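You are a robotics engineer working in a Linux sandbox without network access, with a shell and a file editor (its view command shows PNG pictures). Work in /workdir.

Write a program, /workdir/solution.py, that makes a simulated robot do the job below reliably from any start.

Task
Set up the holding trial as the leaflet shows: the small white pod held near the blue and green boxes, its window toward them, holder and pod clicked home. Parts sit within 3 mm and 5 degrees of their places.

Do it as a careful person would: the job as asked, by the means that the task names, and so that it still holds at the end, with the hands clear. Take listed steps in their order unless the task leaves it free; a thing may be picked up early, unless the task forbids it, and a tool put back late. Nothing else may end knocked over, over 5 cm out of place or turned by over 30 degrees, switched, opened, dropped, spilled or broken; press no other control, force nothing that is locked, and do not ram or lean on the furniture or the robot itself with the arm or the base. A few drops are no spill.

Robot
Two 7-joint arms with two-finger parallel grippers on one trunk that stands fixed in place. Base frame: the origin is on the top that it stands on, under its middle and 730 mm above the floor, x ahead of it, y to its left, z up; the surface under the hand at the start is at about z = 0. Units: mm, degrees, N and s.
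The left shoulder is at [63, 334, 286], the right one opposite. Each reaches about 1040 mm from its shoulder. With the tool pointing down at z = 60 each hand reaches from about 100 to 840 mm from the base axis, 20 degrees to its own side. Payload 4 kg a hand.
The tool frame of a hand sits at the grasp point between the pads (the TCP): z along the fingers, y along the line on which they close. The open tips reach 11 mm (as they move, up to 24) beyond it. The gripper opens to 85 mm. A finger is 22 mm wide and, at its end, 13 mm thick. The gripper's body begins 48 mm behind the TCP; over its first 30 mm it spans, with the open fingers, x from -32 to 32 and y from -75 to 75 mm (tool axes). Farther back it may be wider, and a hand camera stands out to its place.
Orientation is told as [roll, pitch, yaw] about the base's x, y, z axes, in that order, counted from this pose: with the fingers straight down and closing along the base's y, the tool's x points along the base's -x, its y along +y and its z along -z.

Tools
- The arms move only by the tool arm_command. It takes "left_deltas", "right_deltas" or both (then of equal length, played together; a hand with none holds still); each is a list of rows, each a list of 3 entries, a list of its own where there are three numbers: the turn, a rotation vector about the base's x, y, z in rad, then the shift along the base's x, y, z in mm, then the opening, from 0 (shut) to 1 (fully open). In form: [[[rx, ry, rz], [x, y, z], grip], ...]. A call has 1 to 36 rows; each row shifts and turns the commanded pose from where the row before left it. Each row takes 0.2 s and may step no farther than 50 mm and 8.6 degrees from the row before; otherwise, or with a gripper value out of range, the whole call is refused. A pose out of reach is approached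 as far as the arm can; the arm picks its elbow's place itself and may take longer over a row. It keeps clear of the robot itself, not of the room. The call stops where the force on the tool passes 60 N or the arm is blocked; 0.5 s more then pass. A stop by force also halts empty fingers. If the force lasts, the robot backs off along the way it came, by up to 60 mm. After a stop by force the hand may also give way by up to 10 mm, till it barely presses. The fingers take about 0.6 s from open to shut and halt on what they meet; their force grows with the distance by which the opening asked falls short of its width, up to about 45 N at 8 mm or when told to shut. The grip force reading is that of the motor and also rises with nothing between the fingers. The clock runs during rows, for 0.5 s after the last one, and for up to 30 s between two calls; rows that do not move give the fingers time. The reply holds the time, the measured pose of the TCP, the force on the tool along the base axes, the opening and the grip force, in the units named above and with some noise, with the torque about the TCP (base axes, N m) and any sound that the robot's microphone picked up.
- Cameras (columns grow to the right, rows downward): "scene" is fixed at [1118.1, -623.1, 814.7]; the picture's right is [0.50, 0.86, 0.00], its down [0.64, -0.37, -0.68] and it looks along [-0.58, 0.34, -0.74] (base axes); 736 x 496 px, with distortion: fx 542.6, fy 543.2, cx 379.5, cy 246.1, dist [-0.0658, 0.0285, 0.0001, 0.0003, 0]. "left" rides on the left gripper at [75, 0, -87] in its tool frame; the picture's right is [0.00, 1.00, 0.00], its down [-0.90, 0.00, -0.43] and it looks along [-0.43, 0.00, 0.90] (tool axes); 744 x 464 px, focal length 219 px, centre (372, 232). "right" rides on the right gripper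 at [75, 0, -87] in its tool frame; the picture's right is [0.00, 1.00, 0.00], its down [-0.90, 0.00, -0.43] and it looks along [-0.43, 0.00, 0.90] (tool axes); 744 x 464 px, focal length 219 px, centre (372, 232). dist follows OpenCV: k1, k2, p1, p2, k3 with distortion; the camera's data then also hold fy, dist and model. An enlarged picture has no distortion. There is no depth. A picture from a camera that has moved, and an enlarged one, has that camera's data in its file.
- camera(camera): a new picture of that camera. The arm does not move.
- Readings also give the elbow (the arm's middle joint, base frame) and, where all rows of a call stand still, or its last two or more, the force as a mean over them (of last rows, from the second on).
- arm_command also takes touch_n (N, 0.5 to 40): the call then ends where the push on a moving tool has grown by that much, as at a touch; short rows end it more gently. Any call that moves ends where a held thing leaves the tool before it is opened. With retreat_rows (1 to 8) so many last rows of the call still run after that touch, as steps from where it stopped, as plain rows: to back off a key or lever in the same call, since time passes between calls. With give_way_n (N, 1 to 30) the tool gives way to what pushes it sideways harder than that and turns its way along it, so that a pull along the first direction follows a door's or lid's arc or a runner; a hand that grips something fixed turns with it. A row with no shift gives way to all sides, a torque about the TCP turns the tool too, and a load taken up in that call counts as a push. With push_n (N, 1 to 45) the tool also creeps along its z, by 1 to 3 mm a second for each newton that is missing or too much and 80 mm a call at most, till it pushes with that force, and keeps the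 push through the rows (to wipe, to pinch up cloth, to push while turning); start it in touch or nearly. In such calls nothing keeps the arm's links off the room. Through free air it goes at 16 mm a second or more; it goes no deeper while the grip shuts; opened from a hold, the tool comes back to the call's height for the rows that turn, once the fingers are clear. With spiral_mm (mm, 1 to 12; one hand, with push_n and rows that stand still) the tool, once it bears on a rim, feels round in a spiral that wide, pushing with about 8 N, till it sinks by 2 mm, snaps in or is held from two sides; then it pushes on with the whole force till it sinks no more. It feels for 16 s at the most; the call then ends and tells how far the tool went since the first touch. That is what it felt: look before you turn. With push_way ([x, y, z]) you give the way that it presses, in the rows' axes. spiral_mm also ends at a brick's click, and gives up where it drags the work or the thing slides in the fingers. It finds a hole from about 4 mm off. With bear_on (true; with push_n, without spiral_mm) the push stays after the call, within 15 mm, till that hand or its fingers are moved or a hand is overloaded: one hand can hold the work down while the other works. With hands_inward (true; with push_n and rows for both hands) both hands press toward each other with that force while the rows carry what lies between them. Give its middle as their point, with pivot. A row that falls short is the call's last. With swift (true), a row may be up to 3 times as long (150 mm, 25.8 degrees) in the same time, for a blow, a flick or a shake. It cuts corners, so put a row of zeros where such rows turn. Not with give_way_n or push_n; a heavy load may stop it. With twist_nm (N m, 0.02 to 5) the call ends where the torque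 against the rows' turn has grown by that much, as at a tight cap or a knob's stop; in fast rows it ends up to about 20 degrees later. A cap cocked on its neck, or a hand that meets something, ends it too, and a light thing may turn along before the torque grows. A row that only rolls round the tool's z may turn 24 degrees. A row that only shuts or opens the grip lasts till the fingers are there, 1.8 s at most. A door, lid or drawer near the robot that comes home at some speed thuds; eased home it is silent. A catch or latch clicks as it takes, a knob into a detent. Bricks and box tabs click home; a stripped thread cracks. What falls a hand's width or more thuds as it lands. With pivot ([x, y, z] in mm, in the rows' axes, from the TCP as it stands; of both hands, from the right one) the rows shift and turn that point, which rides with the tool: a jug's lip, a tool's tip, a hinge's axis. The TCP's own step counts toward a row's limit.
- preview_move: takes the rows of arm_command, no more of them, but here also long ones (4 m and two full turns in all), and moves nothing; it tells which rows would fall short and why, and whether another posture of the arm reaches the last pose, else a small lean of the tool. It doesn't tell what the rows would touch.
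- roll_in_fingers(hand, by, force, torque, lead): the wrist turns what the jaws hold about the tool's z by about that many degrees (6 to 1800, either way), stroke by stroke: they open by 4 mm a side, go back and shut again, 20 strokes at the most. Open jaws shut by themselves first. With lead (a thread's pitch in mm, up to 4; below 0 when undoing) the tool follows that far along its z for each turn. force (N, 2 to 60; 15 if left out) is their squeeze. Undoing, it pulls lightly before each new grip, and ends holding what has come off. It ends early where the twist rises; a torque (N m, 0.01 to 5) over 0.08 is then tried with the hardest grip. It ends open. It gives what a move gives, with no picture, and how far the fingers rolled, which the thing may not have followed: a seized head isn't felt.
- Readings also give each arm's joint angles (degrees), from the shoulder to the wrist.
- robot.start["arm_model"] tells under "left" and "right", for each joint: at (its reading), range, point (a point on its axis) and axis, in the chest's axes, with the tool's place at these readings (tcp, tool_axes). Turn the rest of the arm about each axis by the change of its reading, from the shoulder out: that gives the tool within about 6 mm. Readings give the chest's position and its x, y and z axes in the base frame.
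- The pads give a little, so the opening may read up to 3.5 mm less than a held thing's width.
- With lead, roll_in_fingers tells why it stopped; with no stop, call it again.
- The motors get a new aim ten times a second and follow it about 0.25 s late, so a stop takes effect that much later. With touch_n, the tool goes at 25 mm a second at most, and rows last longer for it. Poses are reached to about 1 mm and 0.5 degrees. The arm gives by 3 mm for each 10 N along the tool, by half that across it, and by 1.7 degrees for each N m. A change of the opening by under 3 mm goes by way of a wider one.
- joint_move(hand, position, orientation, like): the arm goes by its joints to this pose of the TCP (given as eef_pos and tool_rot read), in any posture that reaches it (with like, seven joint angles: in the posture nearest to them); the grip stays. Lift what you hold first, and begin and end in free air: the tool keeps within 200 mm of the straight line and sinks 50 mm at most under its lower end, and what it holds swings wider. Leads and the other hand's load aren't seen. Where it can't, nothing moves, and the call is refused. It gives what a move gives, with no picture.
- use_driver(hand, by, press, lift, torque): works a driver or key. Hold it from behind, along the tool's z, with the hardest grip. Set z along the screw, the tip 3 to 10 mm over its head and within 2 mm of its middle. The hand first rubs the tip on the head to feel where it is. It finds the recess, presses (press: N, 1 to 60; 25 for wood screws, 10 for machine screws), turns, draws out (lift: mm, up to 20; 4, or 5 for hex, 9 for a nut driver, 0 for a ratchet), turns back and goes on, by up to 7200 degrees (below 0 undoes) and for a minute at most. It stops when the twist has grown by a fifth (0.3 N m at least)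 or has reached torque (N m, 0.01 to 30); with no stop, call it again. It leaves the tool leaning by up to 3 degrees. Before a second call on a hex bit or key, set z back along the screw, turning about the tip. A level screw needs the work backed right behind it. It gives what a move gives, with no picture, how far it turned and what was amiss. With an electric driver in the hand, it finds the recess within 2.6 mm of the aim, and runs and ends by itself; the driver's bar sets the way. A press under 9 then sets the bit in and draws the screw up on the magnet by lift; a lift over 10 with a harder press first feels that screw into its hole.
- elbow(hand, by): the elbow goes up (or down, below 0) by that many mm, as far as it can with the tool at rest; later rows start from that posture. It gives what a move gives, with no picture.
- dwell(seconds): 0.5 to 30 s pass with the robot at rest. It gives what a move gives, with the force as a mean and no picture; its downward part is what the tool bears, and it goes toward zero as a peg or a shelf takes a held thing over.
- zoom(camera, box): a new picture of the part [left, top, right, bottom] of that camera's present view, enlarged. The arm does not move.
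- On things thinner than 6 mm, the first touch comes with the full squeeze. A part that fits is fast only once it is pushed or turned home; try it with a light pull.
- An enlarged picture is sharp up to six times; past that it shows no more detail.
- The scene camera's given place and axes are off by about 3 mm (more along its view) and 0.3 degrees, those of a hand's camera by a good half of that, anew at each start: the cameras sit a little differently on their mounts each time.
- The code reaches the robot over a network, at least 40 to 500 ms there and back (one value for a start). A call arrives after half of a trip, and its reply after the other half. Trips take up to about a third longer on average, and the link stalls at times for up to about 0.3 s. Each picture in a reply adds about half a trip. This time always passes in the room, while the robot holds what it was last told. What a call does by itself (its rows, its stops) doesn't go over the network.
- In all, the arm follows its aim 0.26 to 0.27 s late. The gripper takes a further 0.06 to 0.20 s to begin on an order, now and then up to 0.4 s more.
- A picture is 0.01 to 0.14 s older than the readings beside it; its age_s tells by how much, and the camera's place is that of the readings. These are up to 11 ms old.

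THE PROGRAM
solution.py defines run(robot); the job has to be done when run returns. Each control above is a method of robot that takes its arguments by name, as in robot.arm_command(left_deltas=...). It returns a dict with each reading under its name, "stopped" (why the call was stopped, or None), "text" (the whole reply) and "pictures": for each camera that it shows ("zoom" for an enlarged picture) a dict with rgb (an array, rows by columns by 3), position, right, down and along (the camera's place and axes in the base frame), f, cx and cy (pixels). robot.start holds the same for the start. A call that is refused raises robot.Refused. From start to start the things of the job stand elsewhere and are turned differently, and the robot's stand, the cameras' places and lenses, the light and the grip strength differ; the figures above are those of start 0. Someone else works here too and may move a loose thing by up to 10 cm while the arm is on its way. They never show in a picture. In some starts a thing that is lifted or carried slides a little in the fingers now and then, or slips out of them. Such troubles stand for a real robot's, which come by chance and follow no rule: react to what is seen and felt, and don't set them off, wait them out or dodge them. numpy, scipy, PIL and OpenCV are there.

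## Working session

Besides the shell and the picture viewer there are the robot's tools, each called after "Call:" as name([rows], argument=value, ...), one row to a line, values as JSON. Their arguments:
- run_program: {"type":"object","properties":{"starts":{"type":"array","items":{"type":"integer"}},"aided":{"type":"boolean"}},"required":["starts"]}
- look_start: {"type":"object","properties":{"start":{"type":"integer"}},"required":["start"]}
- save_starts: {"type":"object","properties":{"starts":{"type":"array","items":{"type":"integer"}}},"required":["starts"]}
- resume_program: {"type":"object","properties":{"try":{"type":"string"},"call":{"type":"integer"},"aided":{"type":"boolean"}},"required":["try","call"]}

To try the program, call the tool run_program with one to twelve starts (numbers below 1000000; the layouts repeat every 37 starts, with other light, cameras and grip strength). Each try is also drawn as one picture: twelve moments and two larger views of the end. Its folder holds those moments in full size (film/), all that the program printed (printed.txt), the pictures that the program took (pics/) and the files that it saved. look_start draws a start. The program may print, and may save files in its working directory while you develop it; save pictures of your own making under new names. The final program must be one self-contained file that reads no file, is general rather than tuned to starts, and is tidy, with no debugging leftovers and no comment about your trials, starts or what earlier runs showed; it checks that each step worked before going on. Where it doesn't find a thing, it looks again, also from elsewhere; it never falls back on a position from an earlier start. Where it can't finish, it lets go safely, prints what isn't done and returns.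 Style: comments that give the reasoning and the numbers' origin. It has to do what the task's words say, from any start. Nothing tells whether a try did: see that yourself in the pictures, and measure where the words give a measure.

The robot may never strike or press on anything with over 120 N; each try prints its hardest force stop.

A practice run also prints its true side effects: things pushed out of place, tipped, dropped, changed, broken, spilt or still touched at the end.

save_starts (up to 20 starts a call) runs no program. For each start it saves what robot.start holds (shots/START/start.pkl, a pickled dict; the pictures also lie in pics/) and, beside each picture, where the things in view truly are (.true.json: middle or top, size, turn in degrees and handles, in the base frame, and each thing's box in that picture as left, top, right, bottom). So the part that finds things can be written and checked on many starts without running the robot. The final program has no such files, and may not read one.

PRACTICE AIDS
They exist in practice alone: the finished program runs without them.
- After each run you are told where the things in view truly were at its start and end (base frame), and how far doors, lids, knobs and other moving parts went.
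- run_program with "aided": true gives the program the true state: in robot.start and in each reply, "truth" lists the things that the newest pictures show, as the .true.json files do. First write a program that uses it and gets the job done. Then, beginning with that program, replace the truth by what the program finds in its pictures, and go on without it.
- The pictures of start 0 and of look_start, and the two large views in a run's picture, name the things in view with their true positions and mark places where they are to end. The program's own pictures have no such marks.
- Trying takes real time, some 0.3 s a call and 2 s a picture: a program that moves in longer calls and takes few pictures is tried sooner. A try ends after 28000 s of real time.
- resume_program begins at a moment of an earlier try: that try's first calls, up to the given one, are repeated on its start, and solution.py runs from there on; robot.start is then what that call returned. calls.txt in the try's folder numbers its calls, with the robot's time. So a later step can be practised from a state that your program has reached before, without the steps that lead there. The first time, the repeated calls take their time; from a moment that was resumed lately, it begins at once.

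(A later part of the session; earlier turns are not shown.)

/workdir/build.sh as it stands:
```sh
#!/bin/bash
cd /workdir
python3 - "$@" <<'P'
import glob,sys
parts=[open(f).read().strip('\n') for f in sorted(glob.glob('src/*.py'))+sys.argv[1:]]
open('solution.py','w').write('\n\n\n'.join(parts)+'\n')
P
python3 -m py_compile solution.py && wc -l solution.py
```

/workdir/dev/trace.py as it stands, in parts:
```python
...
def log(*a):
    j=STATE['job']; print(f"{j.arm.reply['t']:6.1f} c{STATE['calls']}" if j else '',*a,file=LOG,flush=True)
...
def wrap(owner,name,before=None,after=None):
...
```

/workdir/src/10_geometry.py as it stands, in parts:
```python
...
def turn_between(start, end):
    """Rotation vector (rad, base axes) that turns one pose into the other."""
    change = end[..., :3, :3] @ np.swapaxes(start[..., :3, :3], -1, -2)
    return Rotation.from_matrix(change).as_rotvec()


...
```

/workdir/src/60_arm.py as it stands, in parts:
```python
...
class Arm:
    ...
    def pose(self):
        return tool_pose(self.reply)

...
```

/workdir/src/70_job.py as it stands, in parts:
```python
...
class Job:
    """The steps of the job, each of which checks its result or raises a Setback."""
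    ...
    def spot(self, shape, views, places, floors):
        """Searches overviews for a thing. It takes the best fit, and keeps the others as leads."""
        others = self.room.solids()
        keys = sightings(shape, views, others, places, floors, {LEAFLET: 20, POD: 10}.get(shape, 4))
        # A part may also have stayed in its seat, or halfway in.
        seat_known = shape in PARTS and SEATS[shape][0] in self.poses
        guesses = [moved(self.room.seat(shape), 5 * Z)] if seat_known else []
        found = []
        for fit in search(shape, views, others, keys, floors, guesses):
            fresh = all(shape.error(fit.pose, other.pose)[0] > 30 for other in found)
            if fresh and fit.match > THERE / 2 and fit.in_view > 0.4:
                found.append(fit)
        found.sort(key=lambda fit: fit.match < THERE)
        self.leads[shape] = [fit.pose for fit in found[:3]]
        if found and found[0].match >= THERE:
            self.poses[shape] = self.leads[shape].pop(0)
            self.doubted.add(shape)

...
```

```bash
cd /workdir && cat src/30_vision.py
```

```text
# ------------------------------------------------------------------------------ vision

FAINT = 0.06  # Contrast (log of brightness, over three channels) of an edge that half counts.
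RANDOM = np.random.default_rng(0)

# Leeways: how far a pose is likely off, in degrees about and then mm along the thing's axes.
LOOSE = (10, 10, 10, 10, 10, 10)
SNUG = (0.6, 0.6, 1, 1, 1, 0.4)


def camera_pose(picture):
    """A camera's frame has x to the picture's right, y down it and z along the view."""
    axes = np.array([picture["right"], picture["down"], picture["along"]], float).T
    return frame(Rotation.from_matrix(axes).as_matrix(), picture["position"])


def white_of(rgb):
    """The table's colour: the bright end of the pixels that are close to grey."""
    pixels = rgb.reshape(-1, 3).astype(float)
    pixels = pixels[pixels.max(1) < 1.45 * pixels.min(1)]
    light = pixels.sum(1)
    return np.median(pixels[light >= np.percentile(light, 75)], axis=0)


def ramp(value, low, high):
    return np.clip((value - low) / (high - low), 0, 1)


class View:
    """A picture with its camera's pose. blinds: (pose, boxes) of the robot's parts in view."""

    def __init__(self, picture, camera, white, blinds=()):
        self.camera, self.white, self.blinds = camera, white, list(blinds)
        self.f, self.centre = picture["f"], np.array([picture["cx"], picture["cy"]])
        self.rgb = np.ascontiguousarray(picture["rgb"])
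        self.size = np.array(self.rgb.shape[1::-1])
        # In the logarithm a step counts by its ratio, in shade as in light.
        self.log = cv2.GaussianBlur(np.log(self.rgb.astype(np.float32) + 15), (0, 0), 0.7)
        self.maps = {}

    @property
    def eye(self):
        return self.camera[:3, 3]

    def local(self, points):
        return (points - self.eye) @ self.camera[:3, :3]

    def project(self, points):
        local = self.local(points)
        return local[..., :2] / np.maximum(local[..., 2:], 1e-3) * self.f + self.centre

    def scale(self, points):
        """Pixels to a millimetre at these points."""
        return self.f / np.maximum(self.local(points)[..., 2], 30)

    def sees(self, points, others):
        """Whether the points are in the picture and not behind the robot or the other things."""
        pixels = self.project(points)
        seen = ((pixels > 2) & (pixels < self.size - 2)).all(-1)
        # Right beside another thing, an edge can't be told from that thing's own.
        others = [(pose, widened(boxes, 2.5)) for pose, boxes in others]
        seen[seen] = ~hidden(points[seen], self.eye, self.blinds + others)
        return seen

    def sees_on(self, shape, poses, points, others):
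        """The same for points of a thing at each of its poses, where it may hide them itself."""
        eyes = apply(inverse(poses), self.eye)[..., None, :]
        points = np.broadcast_to(points, poses.shape[:-2] + points.shape)
        core = widened(shape.boxes, -1.5 * ROUNDING)  # Or the boxes would hide their own edges.
        return self.sees(apply(poses, points), others) & ~pierced(points, eyes, core)

    def sees_edges(self, shape, poses, points, ways, others):
        """The same for points on edges. One within 20 degrees of the sight line is a mere dot."""
        sight = unit(apply(inverse(poses), self.eye)[..., None, :] - points)
        return self.sees_on(shape, poses, points, others) & (abs((sight * ways).sum(-1)) < 0.94)

    def lookup(self, image, points, shifts=np.zeros((1, 3))):
        """The map's values at the points (all but the last axis), for each shift of them."""
        local = self.local(points).astype(np.float32)
        shifts = (shifts @ self.camera[:3, :3]).astype(np.float32)
        x, y, z = (local[..., k, None] + shifts[:, k] for k in range(3))
        z = np.float32(self.f) / np.maximum(z, 1)
        u = np.clip(x * z + np.float32(self.centre[0]), 0, self.size[0] - 1).astype(np.int32)
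        v = np.clip(y * z + np.float32(self.centre[1]), 0, self.size[1] - 1).astype(np.int32)
        return image.ravel().take(v * np.int32(self.size[0]) + u)

    def directions(self, blur):
        """Edges as complex numbers: size up to 1 by contrast, angle twice that of their normal.

        Doubling the angle makes an edge the same whichever of its sides is the brighter.
        """
        step = max(0, round(2 * np.log2(blur / 0.7)))
        if step not in self.maps:
            blur = 0.7 * 2 ** (step / 2)
            smooth = cv2.GaussianBlur(self.log, (0, 0), blur * 0.7)
            dv, du = np.gradient(smooth * np.float32(2.5 * blur), axis=(0, 1))
            slope = du + 1j * dv
            field = (slope ** 2).sum(2) / ((abs(slope) ** 2).sum(2) + FAINT ** 2)
            self.maps[step] = field.astype(np.complex64)
        return self.maps[step]

    def colour(self, name):
        """How well each pixel shows the colour (0 to 1), with the table's colour as white."""
        if name not in self.maps:
            smooth = cv2.GaussianBlur(self.rgb.astype(np.float32), (0, 0), 0.8)
            r, g, b = np.moveaxis(smooth / self.white + 0.04, 2, 0)
            light = (r + g + b) / 3
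            tint = np.maximum(np.maximum(r, g), b) / np.minimum(np.minimum(r, g), b)
            grey = ramp(tint, 1.6, 1.3)
            rules = {"green": lambda: ramp(g / np.maximum(r, b), 1.15, 1.35),
                     "blue": lambda: ramp(b / np.maximum(r, g), 1.25, 1.5),
                     "orange": lambda: ramp(r / np.maximum(g, b), 1.25, 1.55),
                     "yellow": lambda: ramp(np.minimum(r, g) / b, 1.3, 1.7) * ramp(r / g, 1.7, 1.4),
                     "black": lambda: ramp(light, 0.55, 0.35),
                     "dark": lambda: ramp(light, 0.8, 0.62) * grey,
                     "white": lambda: ramp(light, 0.4, 0.58) * grey,
                     "pale corner": self.pale_corners}
            self.maps[name] = rules[name]().astype(np.float32)
        return self.maps[name]

    def pale_corners(self):
        """Marks a white thing: by edges of several directions, or as lighter than all round."""
        span = 14 * self.scale(self.eye * (1, 1, 0) + self.camera[:3, 2] * (1, 1, 0))
        field = self.directions(1.0)
        strength = ndimage.gaussian_filter(abs(field), span)
        one_way = abs(ndimage.gaussian_filter(field, span))
        near, white, far = (ndimage.gaussian_filter(self.colour("white"), span * share)
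                            for share in (0.5, 1, 1.5))
        on_table = ramp(strength - one_way, 0.03, 0.4) * ramp(white, 0.45, 0.75)
        return np.maximum(on_table, ramp(near - far, 0.15, 0.6))

    def normals(self, points, ways):
        """Unit normals in the picture of edges through these points."""
        along = unit(self.project(points + 0.1 * ways) - self.project(points))
        return along[..., ::-1] * (-1, 1)

    def nearest_edges(self, points, ways, reach):
        """Seeks an edge across each given one, within reach (mm).

        Returns how far off it lies (mm), the way (base axes) in which the point must move
        to get there, and a weight by the contrast found.
        """
        pixels, normal = self.project(points), self.normals(points, ways)
        scale = self.scale(points)
        span = max(2, int(np.ceil(reach * np.median(scale))))
        steps = np.arange(-span - 2, span + 3)
        profile = 0
        for aside in (-1.5, 0, 1.5):
            line = pixels + aside * normal[:, ::-1] * (-1, 1) - 0.5
            at = (line[:, None] + normal[:, None] * steps[:, None]).astype(np.float32)
            profile += cv2.remap(self.log, at, None, cv2.INTER_LINEAR,
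                                 borderMode=cv2.BORDER_REPLICATE) / 3
        slope = np.linalg.norm(profile[:, 2:] - profile[:, :-2], axis=2)
        before, here, after = slope[:, :-2], slope[:, 1:-1], slope[:, 2:]
        steps = steps[2:-2]
        # A faint edge close by beats a strong one at the end of the reach.
        worth = here / (here + 2 * FAINT) * np.exp(-(steps / span) ** 2)
        worth *= (here >= before) & (here >= after)
        pick = np.arange(len(points)), worth.argmax(1)
        bend = np.minimum(before[pick] - 2 * here[pick] + after[pick], -1e-6)
        offset = steps[pick[1]] + np.clip((before[pick] - after[pick]) / (2 * bend), -0.5, 0.5)
        weight = (worth[pick] > 0) * here[pick] ** 2 / (here[pick] ** 2 + FAINT ** 2)
        depthward = -(normal * (pixels - self.centre)).sum(1) / self.f
        return offset / scale, np.c_[normal, depthward] @ self.camera[:3, :3].T, weight


def tally(shape, poses, views, others, blur, shifts=np.zeros((1, 3)), dense=False):
    """Counts what the views show of the thing at each pose and each shift of it.

    Returns how many edge points are there within about blur (mm), how many should be,
    and the same two counts for the spots' colours.
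    """
    points, ways = shape.dense if dense else shape.sparse
    edges, colours = np.zeros((2, len(poses), len(shifts)))
    edges_due, colours_due = np.zeros((2, len(poses), 1))
    placed, spots = apply(poses, points), apply(poses, shape.spots)
    placed_ways = ways @ np.swapaxes(poses[:, :3, :3], 1, 2)
    for view in views:
        seen = view.sees_edges(shape, poses, points, ways, others)
        if not seen.any():
            continue
        field = view.directions(blur * np.median(view.scale(placed[seen])))
        normal = view.normals(placed[seen], placed_ways[seen]) @ (1, -1j)
        found = view.lookup(field, placed[seen], shifts)
        found = (found * (normal[:, None] ** 2).astype(np.complex64)).real
        ends = np.cumsum(seen.sum(1))
        sums = np.vstack([np.zeros(len(shifts)), np.cumsum(np.maximum(found, -0.2), axis=0)])
        edges += sums[ends] - sums[ends - seen.sum(1)]
        edges_due += seen.sum(1, keepdims=True)
        seen = view.sees_on(shape, poses, shape.spots, others)
        colours_due += seen.sum(1, keepdims=True)
        for name in set(shape.spot_colours):
            own = shape.spot_colours == name
            found = view.lookup(view.colour(name), spots[:, own], shifts)
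            colours += (found * seen[:, own, None]).sum(1)
    return edges, edges_due, colours, colours_due


def shares(counts, points):
    """The share of the edges and the share of the colours that are there, from 0 to 1."""
    edges, edges_due, colours, colours_due = counts
    # The added terms hold down a pose at which next to nothing could be seen.
    return edges / (edges_due + 0.06 * len(points)), (colours + 0.25) / (colours_due + 0.5)


def rate(shape, poses, views, others, blur, shifts):
    return np.multiply(*shares(tally(shape, poses, views, others, blur, shifts), shape.sparse[0]))


class Fit:
    """A pose of a thing, and how well the views bear it out.

    match says whether the thing is there. evidence chooses between poses that look alike:
    each mm of edge counts for the pose if it is there and against it if not, a spot as 10 mm.
    """

    def __init__(self, shape, pose, views, others):
        counts = np.ravel(tally(shape, pose[None], views, others, 0.4, dense=True))
        edges, edges_due, colours, colours_due = counts
        self.pose, self.in_view = pose, edges_due / len(shape.dense[0])
        self.edge_share, colour_share = shares(counts, shape.dense[0])
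        self.match = self.edge_share * colour_share
        self.evidence = ((edges - 0.3 * edges_due) * shape.spacing
                         + (colours - 0.8 * colours_due) * 10)


def refine(shape, pose, views, others, reaches, leeway, mount=False):
    """Fits the pose to the nearest edges by least squares, with a reach that narrows.

    With mount, the camera's place on the hand is fitted too; the views are corrected and
    the correction is returned with the pose.
    """
    start, change = pose, np.zeros(12)
    spread = np.r_[np.radians(leeway[:3]), leeway[3:], np.radians([0.2] * 3), [1.5] * 3]
    cameras, free = [view.camera for view in views], 12 if mount else 6
    for reach in reaches:
        slopes, offsets, weights = [], [], []
        for view in views:
            seen = view.sees_edges(shape, pose, *shape.dense, others)
            if seen.sum() < 5:
                continue
            own, ways = shape.dense[0][seen], shape.dense[1][seen]
            points = apply(pose, own)
            offset, way, weight = view.nearest_edges(points, ways @ pose[:3, :3].T, reach)
            by_thing, by_camera = way @ pose[:3, :3], -way @ view.camera[:3, :3]
            slopes.append(np.c_[np.cross(own - shape.middle, by_thing), by_thing,
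                                np.cross(view.local(points), by_camera), by_camera])
            offsets.append(offset)
            # An edge is good to about 0.3 mm and half a pixel, and five neighbours err alike.
            weights.append(weight / (0.3 ** 2 + (0.5 / view.scale(points)) ** 2) / 5)
        if not slopes:
            break
        slope, offset, weight = (np.concatenate(v) for v in (slopes, offsets, weights))
        slope, prior, step = slope[:, :free], 1 / spread[:free] ** 2, np.zeros(free)
        for _ in range(4):
            trusted = slope.T * weight / (1 + ((offset - slope @ step) / (0.35 * reach)) ** 2)
            step = np.linalg.solve(trusted @ slope + np.diag(prior),
                                   trusted @ offset - prior * change[:free])
        change[:free] += step
        pose = start @ twisted(change[:6], shape.middle)
        for view, camera in zip(views, cameras):
            view.camera = camera @ twisted(change[6:])
    return (pose, twisted(change[6:])) if mount else pose


def flat_grid(half_width, pitch):
    line = np.arange(-half_width, half_width + pitch / 2, pitch)
    return np.array([(x, y, 0) for x in line for y in line])


def sightings(shape, views, others, places, floors, count):
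    """Those of the places (on the table) over which the views agree on the key colour."""
    heights = apply(shape.resting(np.array(shape.rests)), shape.key_point)[:, 2]
    if shape is POD:  # Its sides may be dark with shade or with the window, but not its top.
        heights = np.append(heights, POD.bounds[1, 2])
    # The blur, 6 mm, covers the cameras' errors and peaks in the middle of a patch.
    images = [cv2.GaussianBlur(view.colour(shape.key_colour), (0, 0), 6 * view.f / view.eye[2])
              for view in views]
    best = np.zeros(len(places))
    for height in np.unique(np.round(np.add.outer(heights, floors), -1)):
        points, total, votes = places + height * Z, 0, 0
        for view, image in zip(views, images):
            seen = view.sees(points, others)
            total += seen * np.log(view.lookup(image, points)[:, 0] + 0.01)
            votes += seen
        agreed = np.exp(total / np.maximum(votes, 1)) * np.minimum(votes / 2, 1) ** 2
        best = np.maximum(best, agreed)
    found = []
    while len(found) < count and best.max() > 0.03:
        near = np.linalg.norm(places - places[best.argmax()], axis=1) < 0.8 * min(shape.radius, 50)
        found.append(np.average(places[near], axis=0, weights=best[near] ** 2))
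        best[near] = 0
    return found


def bare_table(views, others, places, inside):
    """Those of the places where a part stands flat: all table or all mat for 30 mm round.

    The dark mat looks like the floor, so a place must also lie between others that are well
    in from the table's edge: those given as inside, and those with 60 mm of white all round.
    """
    def white_and_dark(radius):
        points, white, votes = places[:, None] + flat_grid(radius, radius / 2), 0, 0
        for view in views:
            seen = view.sees(points, others)
            white += seen * view.lookup(view.colour("white"), points)[..., 0]
            votes += seen
        return (white > 0.7 * votes).mean(1), (white < 0.3 * votes).mean(1), (votes > 0).mean(1)

    inside = np.vstack([inside, places[white_and_dark(60)[0] == 1]])
    white, dark, seen = white_and_dark(30)
    even = (np.maximum(white, dark) == seen) & (seen > 0.6)
    return places[even & (Delaunay(inside[:, :2]).find_simplex(places[:, :2]) >= 0)]


def search(shape, views, others, keys, floors=(0,), guesses=(), askew=False):
    """Fits of the thing with its key point over one of the keys, the best first.

    Every way to rest (with askew, any turn at all) is tried in a grid of places. The best
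    few and the guesses are tipped at random, since a thing may lean, and fitted to the edges.
    """
    pitch = 4 if shape.radius < 200 else 7
    headings = np.linspace(0, 360, int(6.3 * shape.radius / (2.2 * pitch)), endpoint=False)
    rotations = np.array([turn(Z, headings) @ rest for rest in shape.rests]).reshape(-1, 3, 3)
    if askew:
        rotations = Rotation.random(1500, RANDOM).as_matrix()
    grid, rough = flat_grid(5 * pitch, pitch), []
    for key, floor in itertools.product(keys, floors):
        poses = shape.resting(rotations, floor)
        poses = moved(poses, (key - apply(poses, shape.key_point)) * (1, 1, 0))
        for batch in np.array_split(poses, len(poses) // 200 + 1):
            scores = rate(shape, batch, views, others, 0.55 * pitch, grid)
            rough += zip(scores.max(1), moved(batch, grid[scores.argmax(1)]))
    chosen = []
    for _, pose in sorted(rough, key=lambda entry: -entry[0]):
        if len(chosen) == 4 + len(keys):
            break
        fresh = all(np.hypot(*shape.error(pose, other @ alike)) > 22
                    for other in chosen for alike in shape.alike)
        if fresh and fits_in(shape, pose, others, 8):
            chosen.append(pose)
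    leeway = {LEAFLET: (1, 1, 1, 10, 10, 10), PLATE: (0.3, 0.3, 10, 10, 10, 1)}.get(shape, LOOSE)
    fits = []
    for pose in chosen + list(guesses):
        if shape in PARTS:
            pose = jiggle(shape, pose, views, others, (8, 8, 5, 3, 3, 4))
        pose = refine(shape, pose, views, others, np.array([1.2, 0.8, 0.5]) * pitch, leeway)
        fits += variants(shape, pose, views, others, leeway)
    return sorted(fits, key=lambda fit: -fit.evidence)


def variants(shape, pose, views, others, leeway):
    """Fits close to the pose and to those that look like it, the best first."""
    poses = [refine(shape, variant, views, others, (3, 2, 1.2, 0.8), leeway)
             for variant in pose @ shape.alike]
    slack = 4 + 4 / max(view.scale(pose[:3, 3]) for view in views)  # 4 mm and 4 pixels.
    fits = [Fit(shape, pose, views, others) for pose in poses if fits_in(shape, pose, others, slack)]
    return sorted(fits, key=lambda fit: -fit.evidence)


def fits_in(shape, pose, others, slack):
    """Whether the thing, give or take slack mm, is neither in the table nor in another thing."""
    return lowest(pose, shape.boxes) > -slack and all(
        gap(pose[None], shape.boxes, *solid)[0] > -slack for solid in others)


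def jiggle(shape, pose, views, others, spread, axes=np.eye(3)):
    """The best of random poses round this one, in rounds that narrow.

    spread: degrees about, then mm along the given axes.
    """
    spread = np.r_[np.radians(spread[:3]), spread[3:]]
    for narrow, blur in ((1, 2.0), (0.6, 1.6), (0.35, 1.1)):
        changes = RANDOM.normal(size=(150, 6)) * spread * narrow
        changes[0] = 0
        changes = np.c_[changes[:, :3] @ axes.T, changes[:, 3:] @ axes.T]
        poses = twisted(changes, apply(pose, shape.middle)) @ pose
        shifts = np.vstack([np.zeros(3), RANDOM.normal(size=(24, 3)) * spread[3:] * narrow]) @ axes.T
        scores = rate(shape, poses, views, others, blur, shifts)
        best, shift = np.unravel_index(scores.argmax(), scores.shape)
        pose = moved(poses[best], shifts[shift])
    return pose
```

```bash
cd /workdir && cat src/40_kinematics.py src/50_planning.py
```

```text
# -------------------------------------------------------------------------- kinematics

DOWN = np.diag([-1.0, 1.0, -1.0])  # The tool's axes when all three angles read 0.

# Joint 1 keeps the arm ahead of the robot's mast.
# Joints 4 and 6 keep off the stretched poses, where the arm can't follow a straight line.
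# Joint 7 keeps off its stops, since near them the robot swings the elbow down sideways.
LOWEST = np.array([-120, -60, -170, 16, -150, 14, -158])
HIGHEST = np.array([88, 110, 170, 141, 150, 113, 158])
SPARE = 4  # Degrees from these limits to the nearest true stop.


def tool_pose(reply, hand="right"):
    angles = Rotation.from_euler("xyz", reply[hand + "_tool_rot"], degrees=True)
    return frame(angles.as_matrix() @ DOWN, reply[hand + "_eef_pos"])


class Kinematics:
    """The right arm's model. Postures are arrays of seven joint angles, in stacks."""

    def __init__(self, start):
        model = start["arm_model"]["right"]
        chest = frame(np.array(start["chest axes"]).T, start["chest position"])
        self.zero = np.array(model["at"])
        self.points = apply(chest, model["point"])
        self.axes = unit(np.array(model["axis"]) @ chest[:3, :3].T)
        self.tool = chest @ frame(np.array(model["tool_axes"]).T, model["tcp"])
        self.base = self.points[0] * (1, 1, 0)
        self.wrist_length = np.linalg.norm(self.tool[:3, 3] - self.points[5])

    def forward(self, postures):
        """The tool's poses, and the joints' places and axes."""
        chain, points, axes = np.eye(4), [], []
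        for point, axis, angles in zip(self.points, self.axes, (postures - self.zero).T):
            rotation = turn(axis, angles)
            chain = chain @ frame(rotation, point - rotation @ point)
            points.append(apply(chain, point))
            axes.append(chain[..., :3, :3] @ axis)
        return chain @ self.tool, np.stack(points, -2), np.stack(axes, -2)

    def solve(self, poses, seeds=None):
        """Postures with the elbow straight up (joint 3 at 0), and how far inside the limits.

        That margin is in degrees, and below 0 for a pose out of reach.
        """
        if seeds is None:
            wrist = apply(poses, -self.wrist_length * Z) - self.base
            seeds = np.tile([0.0, 35, 0, 85, 0, 60, 0], (len(poses), 1))
            seeds[:, 0] = np.degrees(np.arctan2(wrist[:, 1], wrist[:, 0]) * self.axes[0, 2])
            tools, _, axes = self.forward(seeds)
            seeds[:, 6] = np.degrees((turn_between(tools, poses) * axes[:, 6]).sum(1))
        postures, free = np.array(seeds, float), [0, 1, 3, 4, 5, 6]
        lever = 300.0  # mm that count like a radian: about the hand's length.
        for _ in range(16):
            tools, points, axes = self.forward(postures)
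            error = np.c_[turn_between(tools, poses) * lever, poses[:, :3, 3] - tools[:, :3, 3]]
            swing = np.cross(axes, tools[:, None, :3, 3] - points)
            slopes = np.concatenate([axes * lever, swing], axis=2)[:, free]
            damped = slopes @ np.swapaxes(slopes, 1, 2) + 100 * np.eye(6)
            step = np.degrees(np.linalg.solve(damped, slopes @ error[..., None])[..., 0])
            postures[:, free] += step / np.maximum(1, abs(step).max(1, keepdims=True) / 25)
            postures[:, 3] = np.maximum(postures[:, 3], 5)
        postures = (postures + 180) % 360 - 180
        margin = np.minimum(postures - LOWEST, HIGHEST - postures).min(1)
        return postures, np.where(np.linalg.norm(error, axis=1) < 1, margin, -99)
# ---------------------------------------------------------------------------- planning

MAT = 4  # The parts mat is this thick; the fingers treat the whole table as that high.
HEADROOM = 135  # The empty hand travels above the tallest part, wherever that has been put.
PLAY = 14  # The fingers open this much wider than the part, to go round it or to let go.
BACK = frame(place=(0, 0, -60))  # From a grasp to where the fingers are clear of the part.
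LIFT = 30  # A gripped part first rises this far: out of the deepest hole, 18 mm.
STEEPEST = 62  # Tilted farther from straight down, the hand's body is too near the table.
CAMERA = (75, 0, -87)  # The hand camera's place in the tool frame, by the robot's manual.

# A camera that looks straight down, with the top of its picture toward x.
DOWNWARD = np.array([[0, -1, 0], [-1, 0, 0], [0, 0, -1.0]])


def tilt(tools):
    return np.degrees(np.arccos(np.clip(-tools[..., 2, 2], -1, 1)))


@functools.cache
def grasps_of(part):
    """For each way to close on the part: its width, tool poses in its frame and their costs."""
    sets = []
    for axis, held in part.grips:
        width = held[1, axis] - held[0, axis]
        closing, along = np.eye(3)[axis], np.eye(3)[axis - 1]
        square = np.c_[np.cross(closing, along), closing, along]
        rotations = turn(closing, np.arange(0, 360, 10)) @ square
        rotations = np.concatenate([rotations, rotations @ turn(Z, 180)])
        deepest = 0.6 * np.delete(held[1] - held[0], axis).min()
        tips = [(aside, 0, depth - finger_reach(width))
                for aside in (0, -10, 10, -22, 22) for depth in np.linspace(-deepest, deepest, 13)]
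        poses = (frame(rotations, held.mean(0))[:, None] @ frame(place=tips)).reshape(-1, 4, 4)
        pad = apply(poses, [(x, 0, finger_reach(width) - z)
                            for x in range(-10, 11, 4) for z in range(1, 38, 2)])
        touching = ((pad >= held[0]) & (pad <= held[1])).all(2)
        area = 4 * 2 * touching.sum(1)
        centre = (pad * touching[..., None]).sum(1) / np.maximum(touching.sum(1), 1)[:, None]
        # A wide contact holds best, and one in line with the part's middle pushes it straight.
        lever = np.linalg.norm((centre - part.middle) * (1, 1, 0.2), axis=1)
        # Seen straight along its axis, a part doesn't show how it pivots in the fingers.
        end_on = ramp(unit(apply(poses, CAMERA) - part.middle)[:, 2], 0.95, 0.99)
        costs, keep = 500 / np.maximum(area, 1) + lever / 8 + 2 * end_on, area >= 56
        for boxes, least in ((gripper_boxes(width)[2:], 5), (gripper_boxes(width + 6)[:2], 1.5),
                             (swept_gripper(width + PLAY), 1.5)):
            keep[keep] = gap(poses[keep], boxes, np.eye(4), part.boxes) > least
        sets.append((width, poses[keep], costs[keep]))
    return sets


def swept_gripper(width):
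    """The room that the gripper passes through on its way from BACK."""
    return gripper_boxes(width) + [BACK[:3, 3], (0, 0, 0)]


class Room:
    """Where things stand, and the viewpoints, grasps and ways that keep clear of them.

    A load is what moves with the tool: a list of (pose in the tool frame, boxes).
    """

    def __init__(self, model):
        self.model, self.poses = model, {}
        self.bare = np.zeros((0, 3))  # Places on the table at which a part may be set down.
        self.tried = {part: [] for part in PARTS}  # The grasps so far; a new try prefers others.
        column, parked_arm = box(46, 46, (0, 340)), box((-60, 460), (-110, 70), (280, 800))
        mast = np.array([box(80, 80, (0, 130)), box(25, 25, (0, 900))])
        self.robot = [(frame(place=model.base), column[None]), (np.eye(4), mast),
                      (frame(place=model.base * (1, -1, 1)), np.array([column, parked_arm]))]

    def solids(self, *without):
        """The known things, and the robot's own columns, mast and left arm."""
        return self.robot + [(pose, shape.boxes) for shape, pose in self.poses.items()
                             if shape not in without]

    def seat(self, part):
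        parent, origin = SEATS[part]
        return self.poses[parent] @ frame(place=origin)

    def place(self, shape):
        """The seat as it is when the parts under it sit dead true."""
        if shape is PLATE:
            return self.poses[PLATE]
        parent, origin = SEATS[shape]
        return self.place(parent) @ frame(place=origin)

    def clearance(self, tools, load, *without):
        """The least gap, up to 40 mm, between the load at each tool pose and all else."""
        least = np.full(len(tools), 40.0)
        for offset, boxes in load:
            poses = tools @ offset
            least = np.minimum(least, lowest(poses, boxes) - MAT)
            for pose, solid in self.solids(*without):
                near = gap(poses, hull(boxes), pose, hull(solid)) < least
                if near.any():
                    least[near] = np.minimum(least[near], gap(poses[near], boxes, pose, solid))
        return least

    def reach(self, tools, seeds=None):
        """As Kinematics.solve, but the margin also counts the links' room, 3 mm like a degree."""
        postures, margin = self.model.solve(tools, seeds)
        joints = self.model.forward(postures)[1]
        links = np.concatenate([np.linspace(joints[:, 3], joints[:, end], 8) for end in (1, 5)])
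        # The links are 92 mm thick, and the robot won't move them within 40 mm of itself.
        limits = [(solid, 100) for solid in self.robot[1:]]
        if LEAFLET in self.poses:
            limits.append(((self.poses[LEAFLET], LEAFLET.boxes), 72))
        for solid, least in limits:
            margin = np.minimum(margin, (distance_to(links, *solid).min(0) - least) / 3)
        return postures, margin

    def strain(self, tools, width, part, slack=0):
        """What it costs to grip or let go of the part at each tool pose; infinite if it can't be.

        slack: 0 for a plan, and 1 to carry it out when the part has shifted in the fingers.
        """
        costs, able = tilt(tools) / 10, tilt(tools) < STEEPEST + 4 * slack
        if able.any():
            hand = np.concatenate([gripper_boxes(width)[:2], swept_gripper(width + PLAY)])
            room = self.clearance(tools[able], [(np.eye(4), hand)], part)
            costs[able] += 3 * ramp(room, 10, 0)
            able[able] = room > 2 - 2 * slack
        for way in (tools, tools @ BACK, moved(tools, LIFT * Z)):
            if able.any():
                margin = self.reach(way[able])[1]
                costs[able] += ramp(margin, 8, 0) + 10 * ramp(margin, 0, -SPARE)
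                able[able] = margin > -SPARE + 1.5 * (1 - slack)
        return np.where(able, costs, np.inf)

    def cheapest(self, part, width, grasps, costs, targets):
        """The best of the grasps with the best of the targets: (cost, grasp, target), or None.

        targets: poses for the part, and their costs.
        """
        tools = (targets[0][:, None] @ grasps).reshape(-1, 4, 4)
        costs = np.add.outer(targets[1], costs).ravel()
        hopes = np.where(tilt(tools) < STEEPEST, costs + tilt(tools) / 10, np.inf)
        order, best = np.argsort(hopes)[:min(np.isfinite(hopes).sum(), 4000)], (np.inf, None)
        for first in range(0, len(order), 250):
            batch = order[first:first + 250]
            if hopes[batch[0]] > best[0] - 1:
                break
            totals = costs[batch] + self.strain(tools[batch], width, part)
            best = min(best, (totals.min(), batch[totals.argmin()]), key=lambda entry: entry[0])
        if best[1] is not None:
            return best[0], grasps[best[1] % len(grasps)], targets[0][best[1] // len(grasps)]

    def transfer(self, part, grips, targets):
        """How to take the part to one of the targets: (width, grasp, target), or None."""
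        plans = []
        for width, grasps, costs in grips:
            costs = costs + self.strain(self.poses[part] @ grasps, width, part)
            for tried in self.tried[part]:
                costs += 1.5 * (angle_between(grasps, tried) < 25)
            able = np.isfinite(costs)
            plan = self.cheapest(part, width, grasps[able], costs[able], targets)
            if plan:
                plans.append((plan[0], width, *plan[1:]))
        return min(plans, key=lambda plan: plan[0])[1:] if plans else None

    def seating_grips(self, part):
        """The grasps by which the part may be seated, as grasps_of gives them.

        Gripped over its tabs or from aside the holder pivots, so those are its last resort.
        """
        if part is not HOLDER or len(self.tried[part]) > 4:
            return grasps_of(part)
        width, grasps, costs = grasps_of(part)[1]
        return [(width, grasps[tilt(grasps) < 45], costs[tilt(grasps) < 45])]

    def seats(self, part):
        """The part's poses in its seat, as targets."""
        return self.seat(part) @ part.same, np.zeros(len(part.same))

    def prospects(self, part, poses):
        """What it costs to seat the part from each pose: 30 if that takes another stop."""
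        best = np.full(len(poses), 30.0)
        for width, grasps, costs in self.seating_grips(part):
            costs = costs + self.strain(self.place(part) @ grasps, width, part)
            tools = poses[:, None] @ grasps
            fair = (tilt(tools) < STEEPEST) & (lowest(tools, gripper_boxes(width)) > MAT + 2)
            # Only ten of the likeliest grasps are checked; chance spreads them out.
            hopes = np.where(fair, costs + 4 * RANDOM.random(len(costs)), np.inf)
            picks = np.argsort(hopes)[:, :10]
            strains = self.strain((poses[:, None] @ grasps[picks]).reshape(-1, 4, 4), width, part)
            best = np.minimum(best, (costs[picks] + strains.reshape(picks.shape)).min(1))
        return best

    def stops(self, part, now):
        """Targets on the bare table, in easy reach on the part's way from here to its place."""
        spots = self.bare[abs(np.linalg.norm(self.bare - self.model.base, axis=1) - 490) < 190]
        rooms = np.min([distance_to(spots + 15 * Z, *solid) for solid in self.solids(part)], axis=0)
        detours = sum(np.linalg.norm(spots - end[:3, 3], axis=1) for end in (now, self.place(part)))
        costs, chosen = detours / 200 + 4 * ramp(rooms, 140, 60), []
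        for index in np.argsort(costs):
            apart = all(np.linalg.norm(spots[index] - spots[other]) > 100 for other in chosen)
            if len(chosen) < 4 and apart and rooms[index] > part.radius + 10:
                chosen.append(index)
        turned = part.resting(np.array([turn(Z, heading) @ rest for rest in part.rests
                                        for heading in range(0, 360, 30)]))
        poses = moved(turned, spots[chosen, None]).reshape(-1, 4, 4)
        # Upright is best. Failing that, another face should come down, to get on from there.
        prices = 5 * (1 - poses[:, 2, 2]) + 3 * (poses[:, 2, :3] @ now[2, :3] > 0.9)
        prices += np.repeat(costs[chosen], len(turned)) + self.prospects(part, poses)
        prices += RANDOM.random(len(poses))
        return (poses[:, None] @ part.same).reshape(-1, 4, 4), np.repeat(prices, len(part.same))

    def viewpoints(self, shape, pose, mount, posture, used):
        """Tool poses for a close look, the best first, unlike the camera poses used so far."""
        middle, cameras, costs = apply(pose, shape.middle), [], []
        for slant, distance in itertools.product((-45, -30, -15, 20, 35, 50), (220, 280, 350)):
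            # The fingers begin just under the picture's centre, so the thing must be above it.
            above = np.degrees(np.arcsin(shape.radius / distance)) - 3
            headings = turn(Z, np.arange(0, 360, 30))
            eyes = middle + distance * headings @ turn(Y, -slant) @ Z
            cameras += list(frame(headings @ turn(Y, above - slant) @ DOWNWARD, eyes))
            costs += [distance / 100 + abs(abs(slant) - 35) / 20] * len(eyes)
        cameras, costs = np.array(cameras), np.array(costs)
        tools, eyes, hand = cameras @ inverse(mount), cameras[:, :3, 3], gripper_boxes(WIDEST)
        postures, margin = self.reach(tools)
        room = self.clearance(tools, [(np.eye(4), hand)])
        able = (margin > 3) & (room > 30) & (lowest(tools, hand) > HEADROOM)
        points = apply(pose, shape.sparse[0][::3])
        costs += 8 * hidden(points, eyes[:, None], self.solids(shape)).mean(1)
        costs += abs(postures - posture).max(1) / 150
        for camera in used:
            cosine = unit(eyes - middle) @ unit(camera[:3, 3] - middle)
            costs += 6 * np.exp(-(np.degrees(np.arccos(np.clip(cosine, -1, 1))) / 35) ** 2)
            costs += 2 * np.exp(-(angle_between(cameras, camera) / 60) ** 2)
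        return tools[able][costs[able].argsort()]

    def route(self, start, goal, load, floor):
        """Three runs of poses: up, across and down. The load crosses as little over floor as it can.

        The lower a part is carried, the less it bounces if it slips out.
        """
        for least, more in itertools.product((18, 9, 3), (0, 20, 45, 75, 110, 150, 200)):
            tops = [self.raised(end, load, floor + more) for end in (start, goal)]
            if any(top is None for top in tops):
                continue
            for across in self.crossings(*tops):
                bottom = min(lowest(across @ offset, boxes).min() for offset, boxes in load)
                if bottom > floor - 8 and self.clearance(across, load).min() > least:
                    return tops[0][None], across, goal[None]
        raise Setback("there is no clear way for the hand")

    def raised(self, tool, load, level):
        """The pose with the load up at that level: straight up, or aslant where the reach ends."""
        rise = level - min(lowest(tool @ offset, boxes) for offset, boxes in load)
        if rise <= 0:
            return tool
        inward = unit((self.model.base - tool[:3, 3]) * (1, 1, 0))
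        tops = moved(tool, rise * (Z + np.outer((0, 0.3, -0.3, 0.6, -0.6, 1), inward)))
        for top in tops[self.reach(tops)[1] > -SPARE]:
            room = self.clearance(np.array([tool, *line(tool, top, 8)]), load)
            if room.min() >= min(room[0] - 0.5, 6):
                return top

    def crossings(self, start, goal):
        """Ways from one pose to the other within reach: straight, then as the joints swing.

        The hand turns as the joints do, since the short way round may be past a joint's stop.
        """
        ends = self.model.solve(np.array([start, goal]))[0]
        count = max(abs(ends[1] - ends[0]).max() / 6, np.linalg.norm(goal[:3, 3] - start[:3, 3]) / 25)
        postures = np.linspace(*ends, int(count) + 2)
        swung = self.model.forward(postures)[0]
        swung[0], swung[-1] = start, goal
        straight = frame(swung[:, :3, :3], np.linspace(start[:3, 3], goal[:3, 3], len(swung)))
        for poses in (straight, swung):
            if self.reach(poses[1:], postures[1:])[1].min() > -SPARE:
                yield poses
```

```bash
cd /workdir && cat src/60_arm.py dev/trace.py dev/sum.sh
```

```text
# --------------------------------------------------------------------------------- arm

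MOST_ROWS = 36


def row(start, end, opening):
    return [turn_between(start, end).tolist(), (end[:3, 3] - start[:3, 3]).tolist(), opening]


class Arm:
    """Drives the right arm and takes pictures with its camera."""

    def __init__(self, robot):
        self.robot, self.reply, self.model = robot, robot.start, Kinematics(robot.start)
        # Rows add to the commanded pose, about which the tool wanders by up to 1 mm.
        self.aim, self.opening = self.pose, WIDEST
        self.wide = robot.start["pictures"]["right"]
        self.mount = inverse(self.pose) @ camera_pose(self.wide)
        self.white = None
        self.snapped = False  # Whether a catch was last heard to take rather than to let go.

    @property
    def pose(self):
        return tool_pose(self.reply)

    @property
    def posture(self):
        return np.array(self.reply["right_joint angles"])

    @property
    def width(self):
        return self.reply["right_width"]

    def call(self, control, **arguments):
        """Uses one of the robot's moves. Returns why it was stopped, or None."""
        try:
            self.reply = getattr(self.robot, control)(**arguments)
        except self.robot.Refused as refusal:
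            raise Setback(f"{control} was refused: {refusal}") from None
        for sound in re.findall("snap|pop", str(self.reply.get("heard"))):
            self.snapped = sound == "snap"
        if self.reply["stopped"]:
            self.aim = self.pose
        return self.reply["stopped"]

    def run_rows(self, poses, **options):
        """One row to each of the poses. Returns why they were stopped, or None."""
        for first in range(0, len(poses), MOST_ROWS):
            path = [self.aim, *poses[first:first + MOST_ROWS]]
            rows = [row(a, b, self.opening / WIDEST) for a, b in itertools.pairwise(path)]
            self.aim = path[-1]
            if stopped := self.call("arm_command", right_deltas=rows, **options):
                return stopped

    def follow(self, *runs):
        """Goes through runs of poses in free air, at up to 140 mm a second."""
        poses = [self.aim]
        for run in runs:
            for pose in run:
                poses += list(line(poses[-1], pose, 28))
            poses.append(poses[-1])  # The arm is a row late; without a pause it cuts the corner.
        if stopped := self.run_rows(poses[1:]):
            raise Setback(stopped)
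        if np.linalg.norm(self.pose[:3, 3] - self.aim[:3, 3]) > 8:
            self.run_rows(poses[::-1])  # The way back is known to be clear.
            raise Setback("the arm fell short")

    def feel(self, goal, force, step=4):
        """Goes straight to the goal, and tells whether a touch of that force ended it.

        The stop comes a row late, so the push grows by another 2 N for each mm of step.
        """
        way = unit(goal[:3, 3] - self.aim[:3, 3])
        if not self.run_rows(line(self.aim, goal, step), touch_n=force):
            return False
        # The commanded pose stays on the line, as far along it as the tool has got.
        self.aim = moved(goal, way * (way @ (self.pose[:3, 3] - goal[:3, 3])))
        return True

    def feel_round(self):
        """Slides the held part round on a rim till it sinks into the hole."""
        if not self.run_rows([self.aim] * 3, push_n=8, push_way=[0, 0, -1], spiral_mm=3):
            self.joint_move(self.pose, self.posture)  # The commanded pose has crept on unseen.

    def press(self, home):
        """Pushes down to the pose and past it till a catch takes, then eases off.

        Arm and fingers give 1 mm for 2 N. A catch needs about 14 N, and from about 18 N on the
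        part may slide in the fingers, so the push grows only as far as needed. Under it the arm
        also bends aside by up to 3 mm, which each step takes back.
        """
        aside = np.zeros(3)
        for depth in np.arange(min(home[2, 3] - self.aim[2, 3], 0), 19, 2):
            stopped = self.run_rows([moved(home, aside - depth * Z)] * 2)
            if stopped or self.reply["right_wrist_force"][2] > 26 or (self.snapped and depth > 2):
                break
            aside = np.clip(aside + 0.7 * (home - self.pose)[:3, 3] * (1, 1, 0), -4, 4)
        self.run_rows(line(self.aim, self.pose, 5))

    def open_to(self, width):
        self.opening = min(width, WIDEST)
        self.run_rows([self.aim])

    def joint_move(self, tool, posture):
        angles = Rotation.from_matrix(tool[:3, :3] @ DOWN).as_euler("xyz", degrees=True)
        stopped = self.call("joint_move", hand="right", position=tool[:3, 3].tolist(),
                            orientation=angles.tolist(), like=posture.tolist())
        if stopped:
            raise Setback(stopped)
        self.aim = tool

    def take_posture(self, tool):
        """Goes to the pose by the joints, with the elbow straight up as the plans assume."""
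        self.joint_move(tool, self.model.solve(tool[None])[0][0])

    def raise_elbow(self):
        """Rows let the elbow drift aside; this brings it back with the tool at rest."""
        if abs(self.posture[2]) > 12:
            self.call("elbow", hand="right", by=200)

    def make_room(self):
        """Lifts both hands above the leaflet, and parks the left one before its own column."""
        left = tool_pose(self.reply, "left")
        parked = frame(left[:3, :3], self.model.base * (1, -1, 1) + (360, -30, 350))
        raised = moved(self.aim, max(350 - self.aim[2, 3], 0) * Z)
        count = len(line(left, parked, 40)) + 3
        rows = [[[0, 0, 0], ((end - start)[:3, 3] / count).tolist(), 1]
                for start, end in ((left, parked), (self.aim, raised))]
        self.aim = raised
        self.call("arm_command", left_deltas=rows[:1] * count, right_deltas=rows[1:] * count)

    def look(self, points=None):
        """A view from the hand at rest: the whole picture, or enlarged to hold the points."""
        self.call("dwell", seconds=0.5)
        tool = self.pose
        camera = tool @ self.mount
        if points is None:
            picture = self.robot.camera(camera="right")["pictures"]["right"]
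            self.white = white_of(picture["rgb"])
        else:
            whole = View(self.wide, camera, None)
            pixels = np.clip(whole.project(points), 0, whole.size)
            share = np.clip((np.ptp(pixels, axis=0) / whole.size).max(), 1 / 6, 1)  # Sharp to 6x.
            half = share * whole.size / 2
            middle = np.clip((pixels.min(0) + pixels.max(0)) / 2, half, whole.size - half)
            part = np.r_[middle - half, middle + half].round().astype(int).tolist()
            picture = self.robot.zoom(camera="right", box=part)["pictures"]["zoom"]
        # The camera doesn't see itself or its bracket, the gripper's last two boxes.
        return View(picture, camera, self.white, [(tool, gripper_boxes(self.width)[:-2])])
import pickle, time, traceback
NAMES={'trial plate':PLATE,'green trial box':GREEN,'blue trial box':BLUE,'pod holder':HOLDER,'small white pod':POD,'leaflet':LEAFLET}
LOG=open('log.txt','w'); STATE=dict(job=None,truth={},n=0,calls=0); VIEWS=[]
def log(*a):
    j=STATE['job']; print(f"{j.arm.reply['t']:6.1f} c{STATE['calls']}" if j else '',*a,file=LOG,flush=True)
def desc(shape,pose):
    if pose is None: return 'None'
    c=apply(pose,shape.middle); R=pose[:3,:3]
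    return f"({c[0]:.1f},{c[1]:.1f},{c[2]:.1f}) y{np.degrees(np.arctan2(R[1,0],R[0,0])):.1f} t{np.degrees(np.arccos(np.clip(R[2,2],-1,1))):.1f}"
def tr(shape):
    t=STATE['truth'].get(shape); return f"T{tuple(int(x) for x in t['centre'])} y{t['yaw']:.0f} t{t['tilt']}" if t else ''
def wrap(owner,name,before=None,after=None):
    f=getattr(owner,name) if not isinstance(owner,dict) else owner[name]
    def g(*a,**k):
        if before: before(*a,**k)
        t0=time.time()
        try: r=f(*a,**k)
        except Setback as e:
            if not getattr(e,'told',0): e.told=1; log('!! SETBACK in',name,':',e)
            raise
        if after: after(r,time.time()-t0,*a,**k)
        return r
    if isinstance(owner,dict): owner[name]=g
    else: setattr(owner,name,g)
class Spy:
    def __init__(s,robot): s.r=robot; s.start=robot.start; s.Refused=robot.Refused
    def __getattr__(s,n):
        def f(**k):
            STATE['calls']+=1
            r=getattr(s.r,n)(**k)
            for t in r.get('truth',[]):
                if t['name'] in NAMES: STATE['truth'][NAMES[t['name']]]=t
            if r.get('stopped') or r.get('heard'):
                log('   ',n,{a:b for a,b in k.items() if 'deltas' not in a and a!='push_way'},'heard',r.get('heard'),str(r['stopped'])[:70].replace('(right hand)',''),r.get('right_eef_pos'),'w',r.get('right_width'),r.get('the right tool went since the first touch',''))
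            if n=='joint_move':
                d=np.round(np.array(k['like'])-STATE['job'].arm.posture)
                if abs(d).max()>15: log('    posture fix',d)
            if n in('zoom','camera'): STATE['pic']=list(r['pictures'].values())[0]
            return r
        return f
def _look(v,dt,arm,*a):
    v.id=len(VIEWS); j=STATE['job']
    p=dict(STATE['pic']); p['rgb']=cv2.imencode('.png',p['rgb'])[1]
    VIEWS.append(dict(pic=p,tool=arm.pose,mount=arm.mount,white=arm.white,width=arm.width,poses={k.name:x for k,x in j.poses.items()},held=j.held and j.held.name,hold=j.hold,truth={k.name:t for k,t in STATE['truth'].items()},call=STATE['calls']))
wrap(Arm,'look',after=_look)
def _search(r,dt,shape,views,others,keys,*a,**k):
    if not r: log('  search',shape.name,'nothing',len(keys),'keys',tr(shape)); return
    b=r[0]; riv=[f for f in r if shape.error(f.pose,b.pose)[1]>30 or shape.error(f.pose,b.pose)[0]>25]
    log(f"  search {shape.name[:5]} v{[v.id for v in views]} m{b.match:.2f} e{b.evidence:.0f} iv{b.in_view:.1f}",desc(shape,b.pose),tr(shape),f"rival m{riv[0].match:.2f} e{riv[0].evidence:.0f}" if riv else '',k or '',f'{dt:.0f}s')
wrap(globals(),'search',after=_search)
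def _lastview(job):
    p=VIEWS[-1]['pic']; return View(dict(p,rgb=cv2.imdecode(p['rgb'],1)),job.arm.pose@job.arm.mount,job.arm.white,[(job.arm.pose,gripper_boxes(job.arm.width)[:-2])])
def _conf(r,dt,job,shape,pose):
    o=job.room.solids(shape)+([(job.arm.pose@job.hold,job.held.boxes)] if job.held else [])
    f=Fit(shape,r,[_lastview(job)],o); log(f'  confirm {shape.name[:5]} v{len(VIEWS)-1} m{f.match:.2f} iv{f.in_view:.2f} moved',np.round(shape.error(r,pose),1),desc(shape,r),tr(shape))
wrap(Job,'confirm',after=_conf)
def _mh0(job): STATE['hold']=job.hold
def _mh(r,dt,job):
    d=job.hold@inverse(STATE['hold']); m=job.held.middle
    p=VIEWS[-1]['pic']; v=View(dict(p,rgb=cv2.imdecode(p['rgb'],1)),job.arm.pose@job.arm.mount,job.arm.white,[(job.arm.pose,gripper_boxes(job.arm.width)[:-2])])
    f=Fit(job.held,job.arm.pose@job.hold,[v],job.room.solids())
    log(f'  hold v{len(VIEWS)-1} m{f.match:.2f} change',np.round(apply(job.hold,m)-apply(STATE['hold'],m),1),np.round(np.degrees(turn_between(STATE['hold'],job.hold)),1),desc(job.held,job.arm.pose@job.hold),tr(job.held),f'{dt:.0f}s')
wrap(Job,'measure_hold',_mh0,_mh)
wrap(Job,'calibrate',after=lambda r,dt,job: log('calibrated',np.round(job.arm.mount[:3,3],2),desc(PLATE,job.poses[PLATE]),tr(PLATE)))
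wrap(Job,'overview',before=lambda job,*a: log('overview',a))
wrap(Job,'step',before=lambda job,part: log('STEP',part.name))
for n in ('pick','insert','carry','set_down','move_aside','travel','free_hand','find','check_grip'): wrap(Job,n)
wrap(Job,'push_home',after=lambda r,dt,job,t: log('  push_home',r,'snapped',job.arm.snapped,'err place',np.round(job.held.error(job.arm.pose@job.hold,job.room.place(job.held)),1),'F',job.arm.reply['right_wrist_force']))
def _tf(r,dt,room,part,grips,targets):
    if r is None: log('  transfer: none',len(targets[0]),f'{dt:.0f}s'); return
    w,g,t=r; log(f'  transfer w{w:.0f} tilt {tilt(room.poses[part]@g):.0f}->{tilt(t@g):.0f} tip',np.round(apply(g,finger_reach(w)*Z)),'to',desc(part,t),'q',np.round(room.model.solve(np.array([room.poses[part]@g,t@g]))[0]).astype(int).tolist(),f'{dt:.0f}s')
wrap(Room,'transfer',after=_tf)
_init=Job.__init__
def _ji(s,robot): _init(s,Spy(robot)); STATE['job']=s
Job.__init__=_ji
_run=run
def run(robot):
    t0=time.time()
    try: _run(robot)
    except Exception: log(traceback.format_exc()); raise
    finally:
        log('END',{k.name[:5]:(tuple(int(x) for x in t['centre']),t['yaw'],t['tilt']) for k,t in STATE['truth'].items()},'undone',[p.name for p in STATE['job'].undone()],f'real {time.time()-t0:.0f}s, cpu {time.process_time():.0f}s, pics {len(VIEWS)}')
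        pickle.dump(dict(views=VIEWS,start={k:v for k,v in robot.start.items() if k!='pictures'}),open('views.pkl','wb'))
#!/bin/bash
# short summary of traced runs: dev/sum.sh 019
for d in /workdir/runs/$1*; do echo "== $(basename $d)"; grep -E "SETBACK|END|push_home False|transfer|Traceback|Error|askew|nothing|leaves|left the" $d/log.txt | sed -E 's/ q \[\[.*//; s/, .leafl.: .*\} undone/ undone/' | cut -c1-${2:-210}; done
```

```bash
cd /workdir && sed -i 's/{LEAFLET: 20, POD: 10}/{LEAFLET: 20, POD: 12}/' src/70_job.py && python3 - <<'E'
s=open('dev/trace.py').read()
if 'PRESSLOG' not in s:
    s=s.replace("_init=Job.__init__","""# PRESSLOG
def _p0(arm,home): STATE['home']=home
def _p1(r,dt,arm,home): STATE['home']=None
wrap(Arm,'press',_p0,_p1)
def _rr(r,dt,arm,poses,**k):
    h=STATE.get('home')
    if h is not None:
        j=STATE['job']; p=arm.pose@j.hold; t=h@j.hold
        log('     press aim',np.round((arm.aim-h)[:3,3],1),'tool',np.round((arm.pose-h)[:3,3],1),'rot',np.round(np.degrees(turn_between(h,arm.pose)),1),'F',arm.reply['right_wrist_force'],'snap',arm.snapped)
wrap(Arm,'run_rows',after=_rr)
_init=Job.__init__""")
    open('dev/trace.py','w').write(s)
E
./build.sh dev/trace.py
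```

```text
1790 solution.py
```

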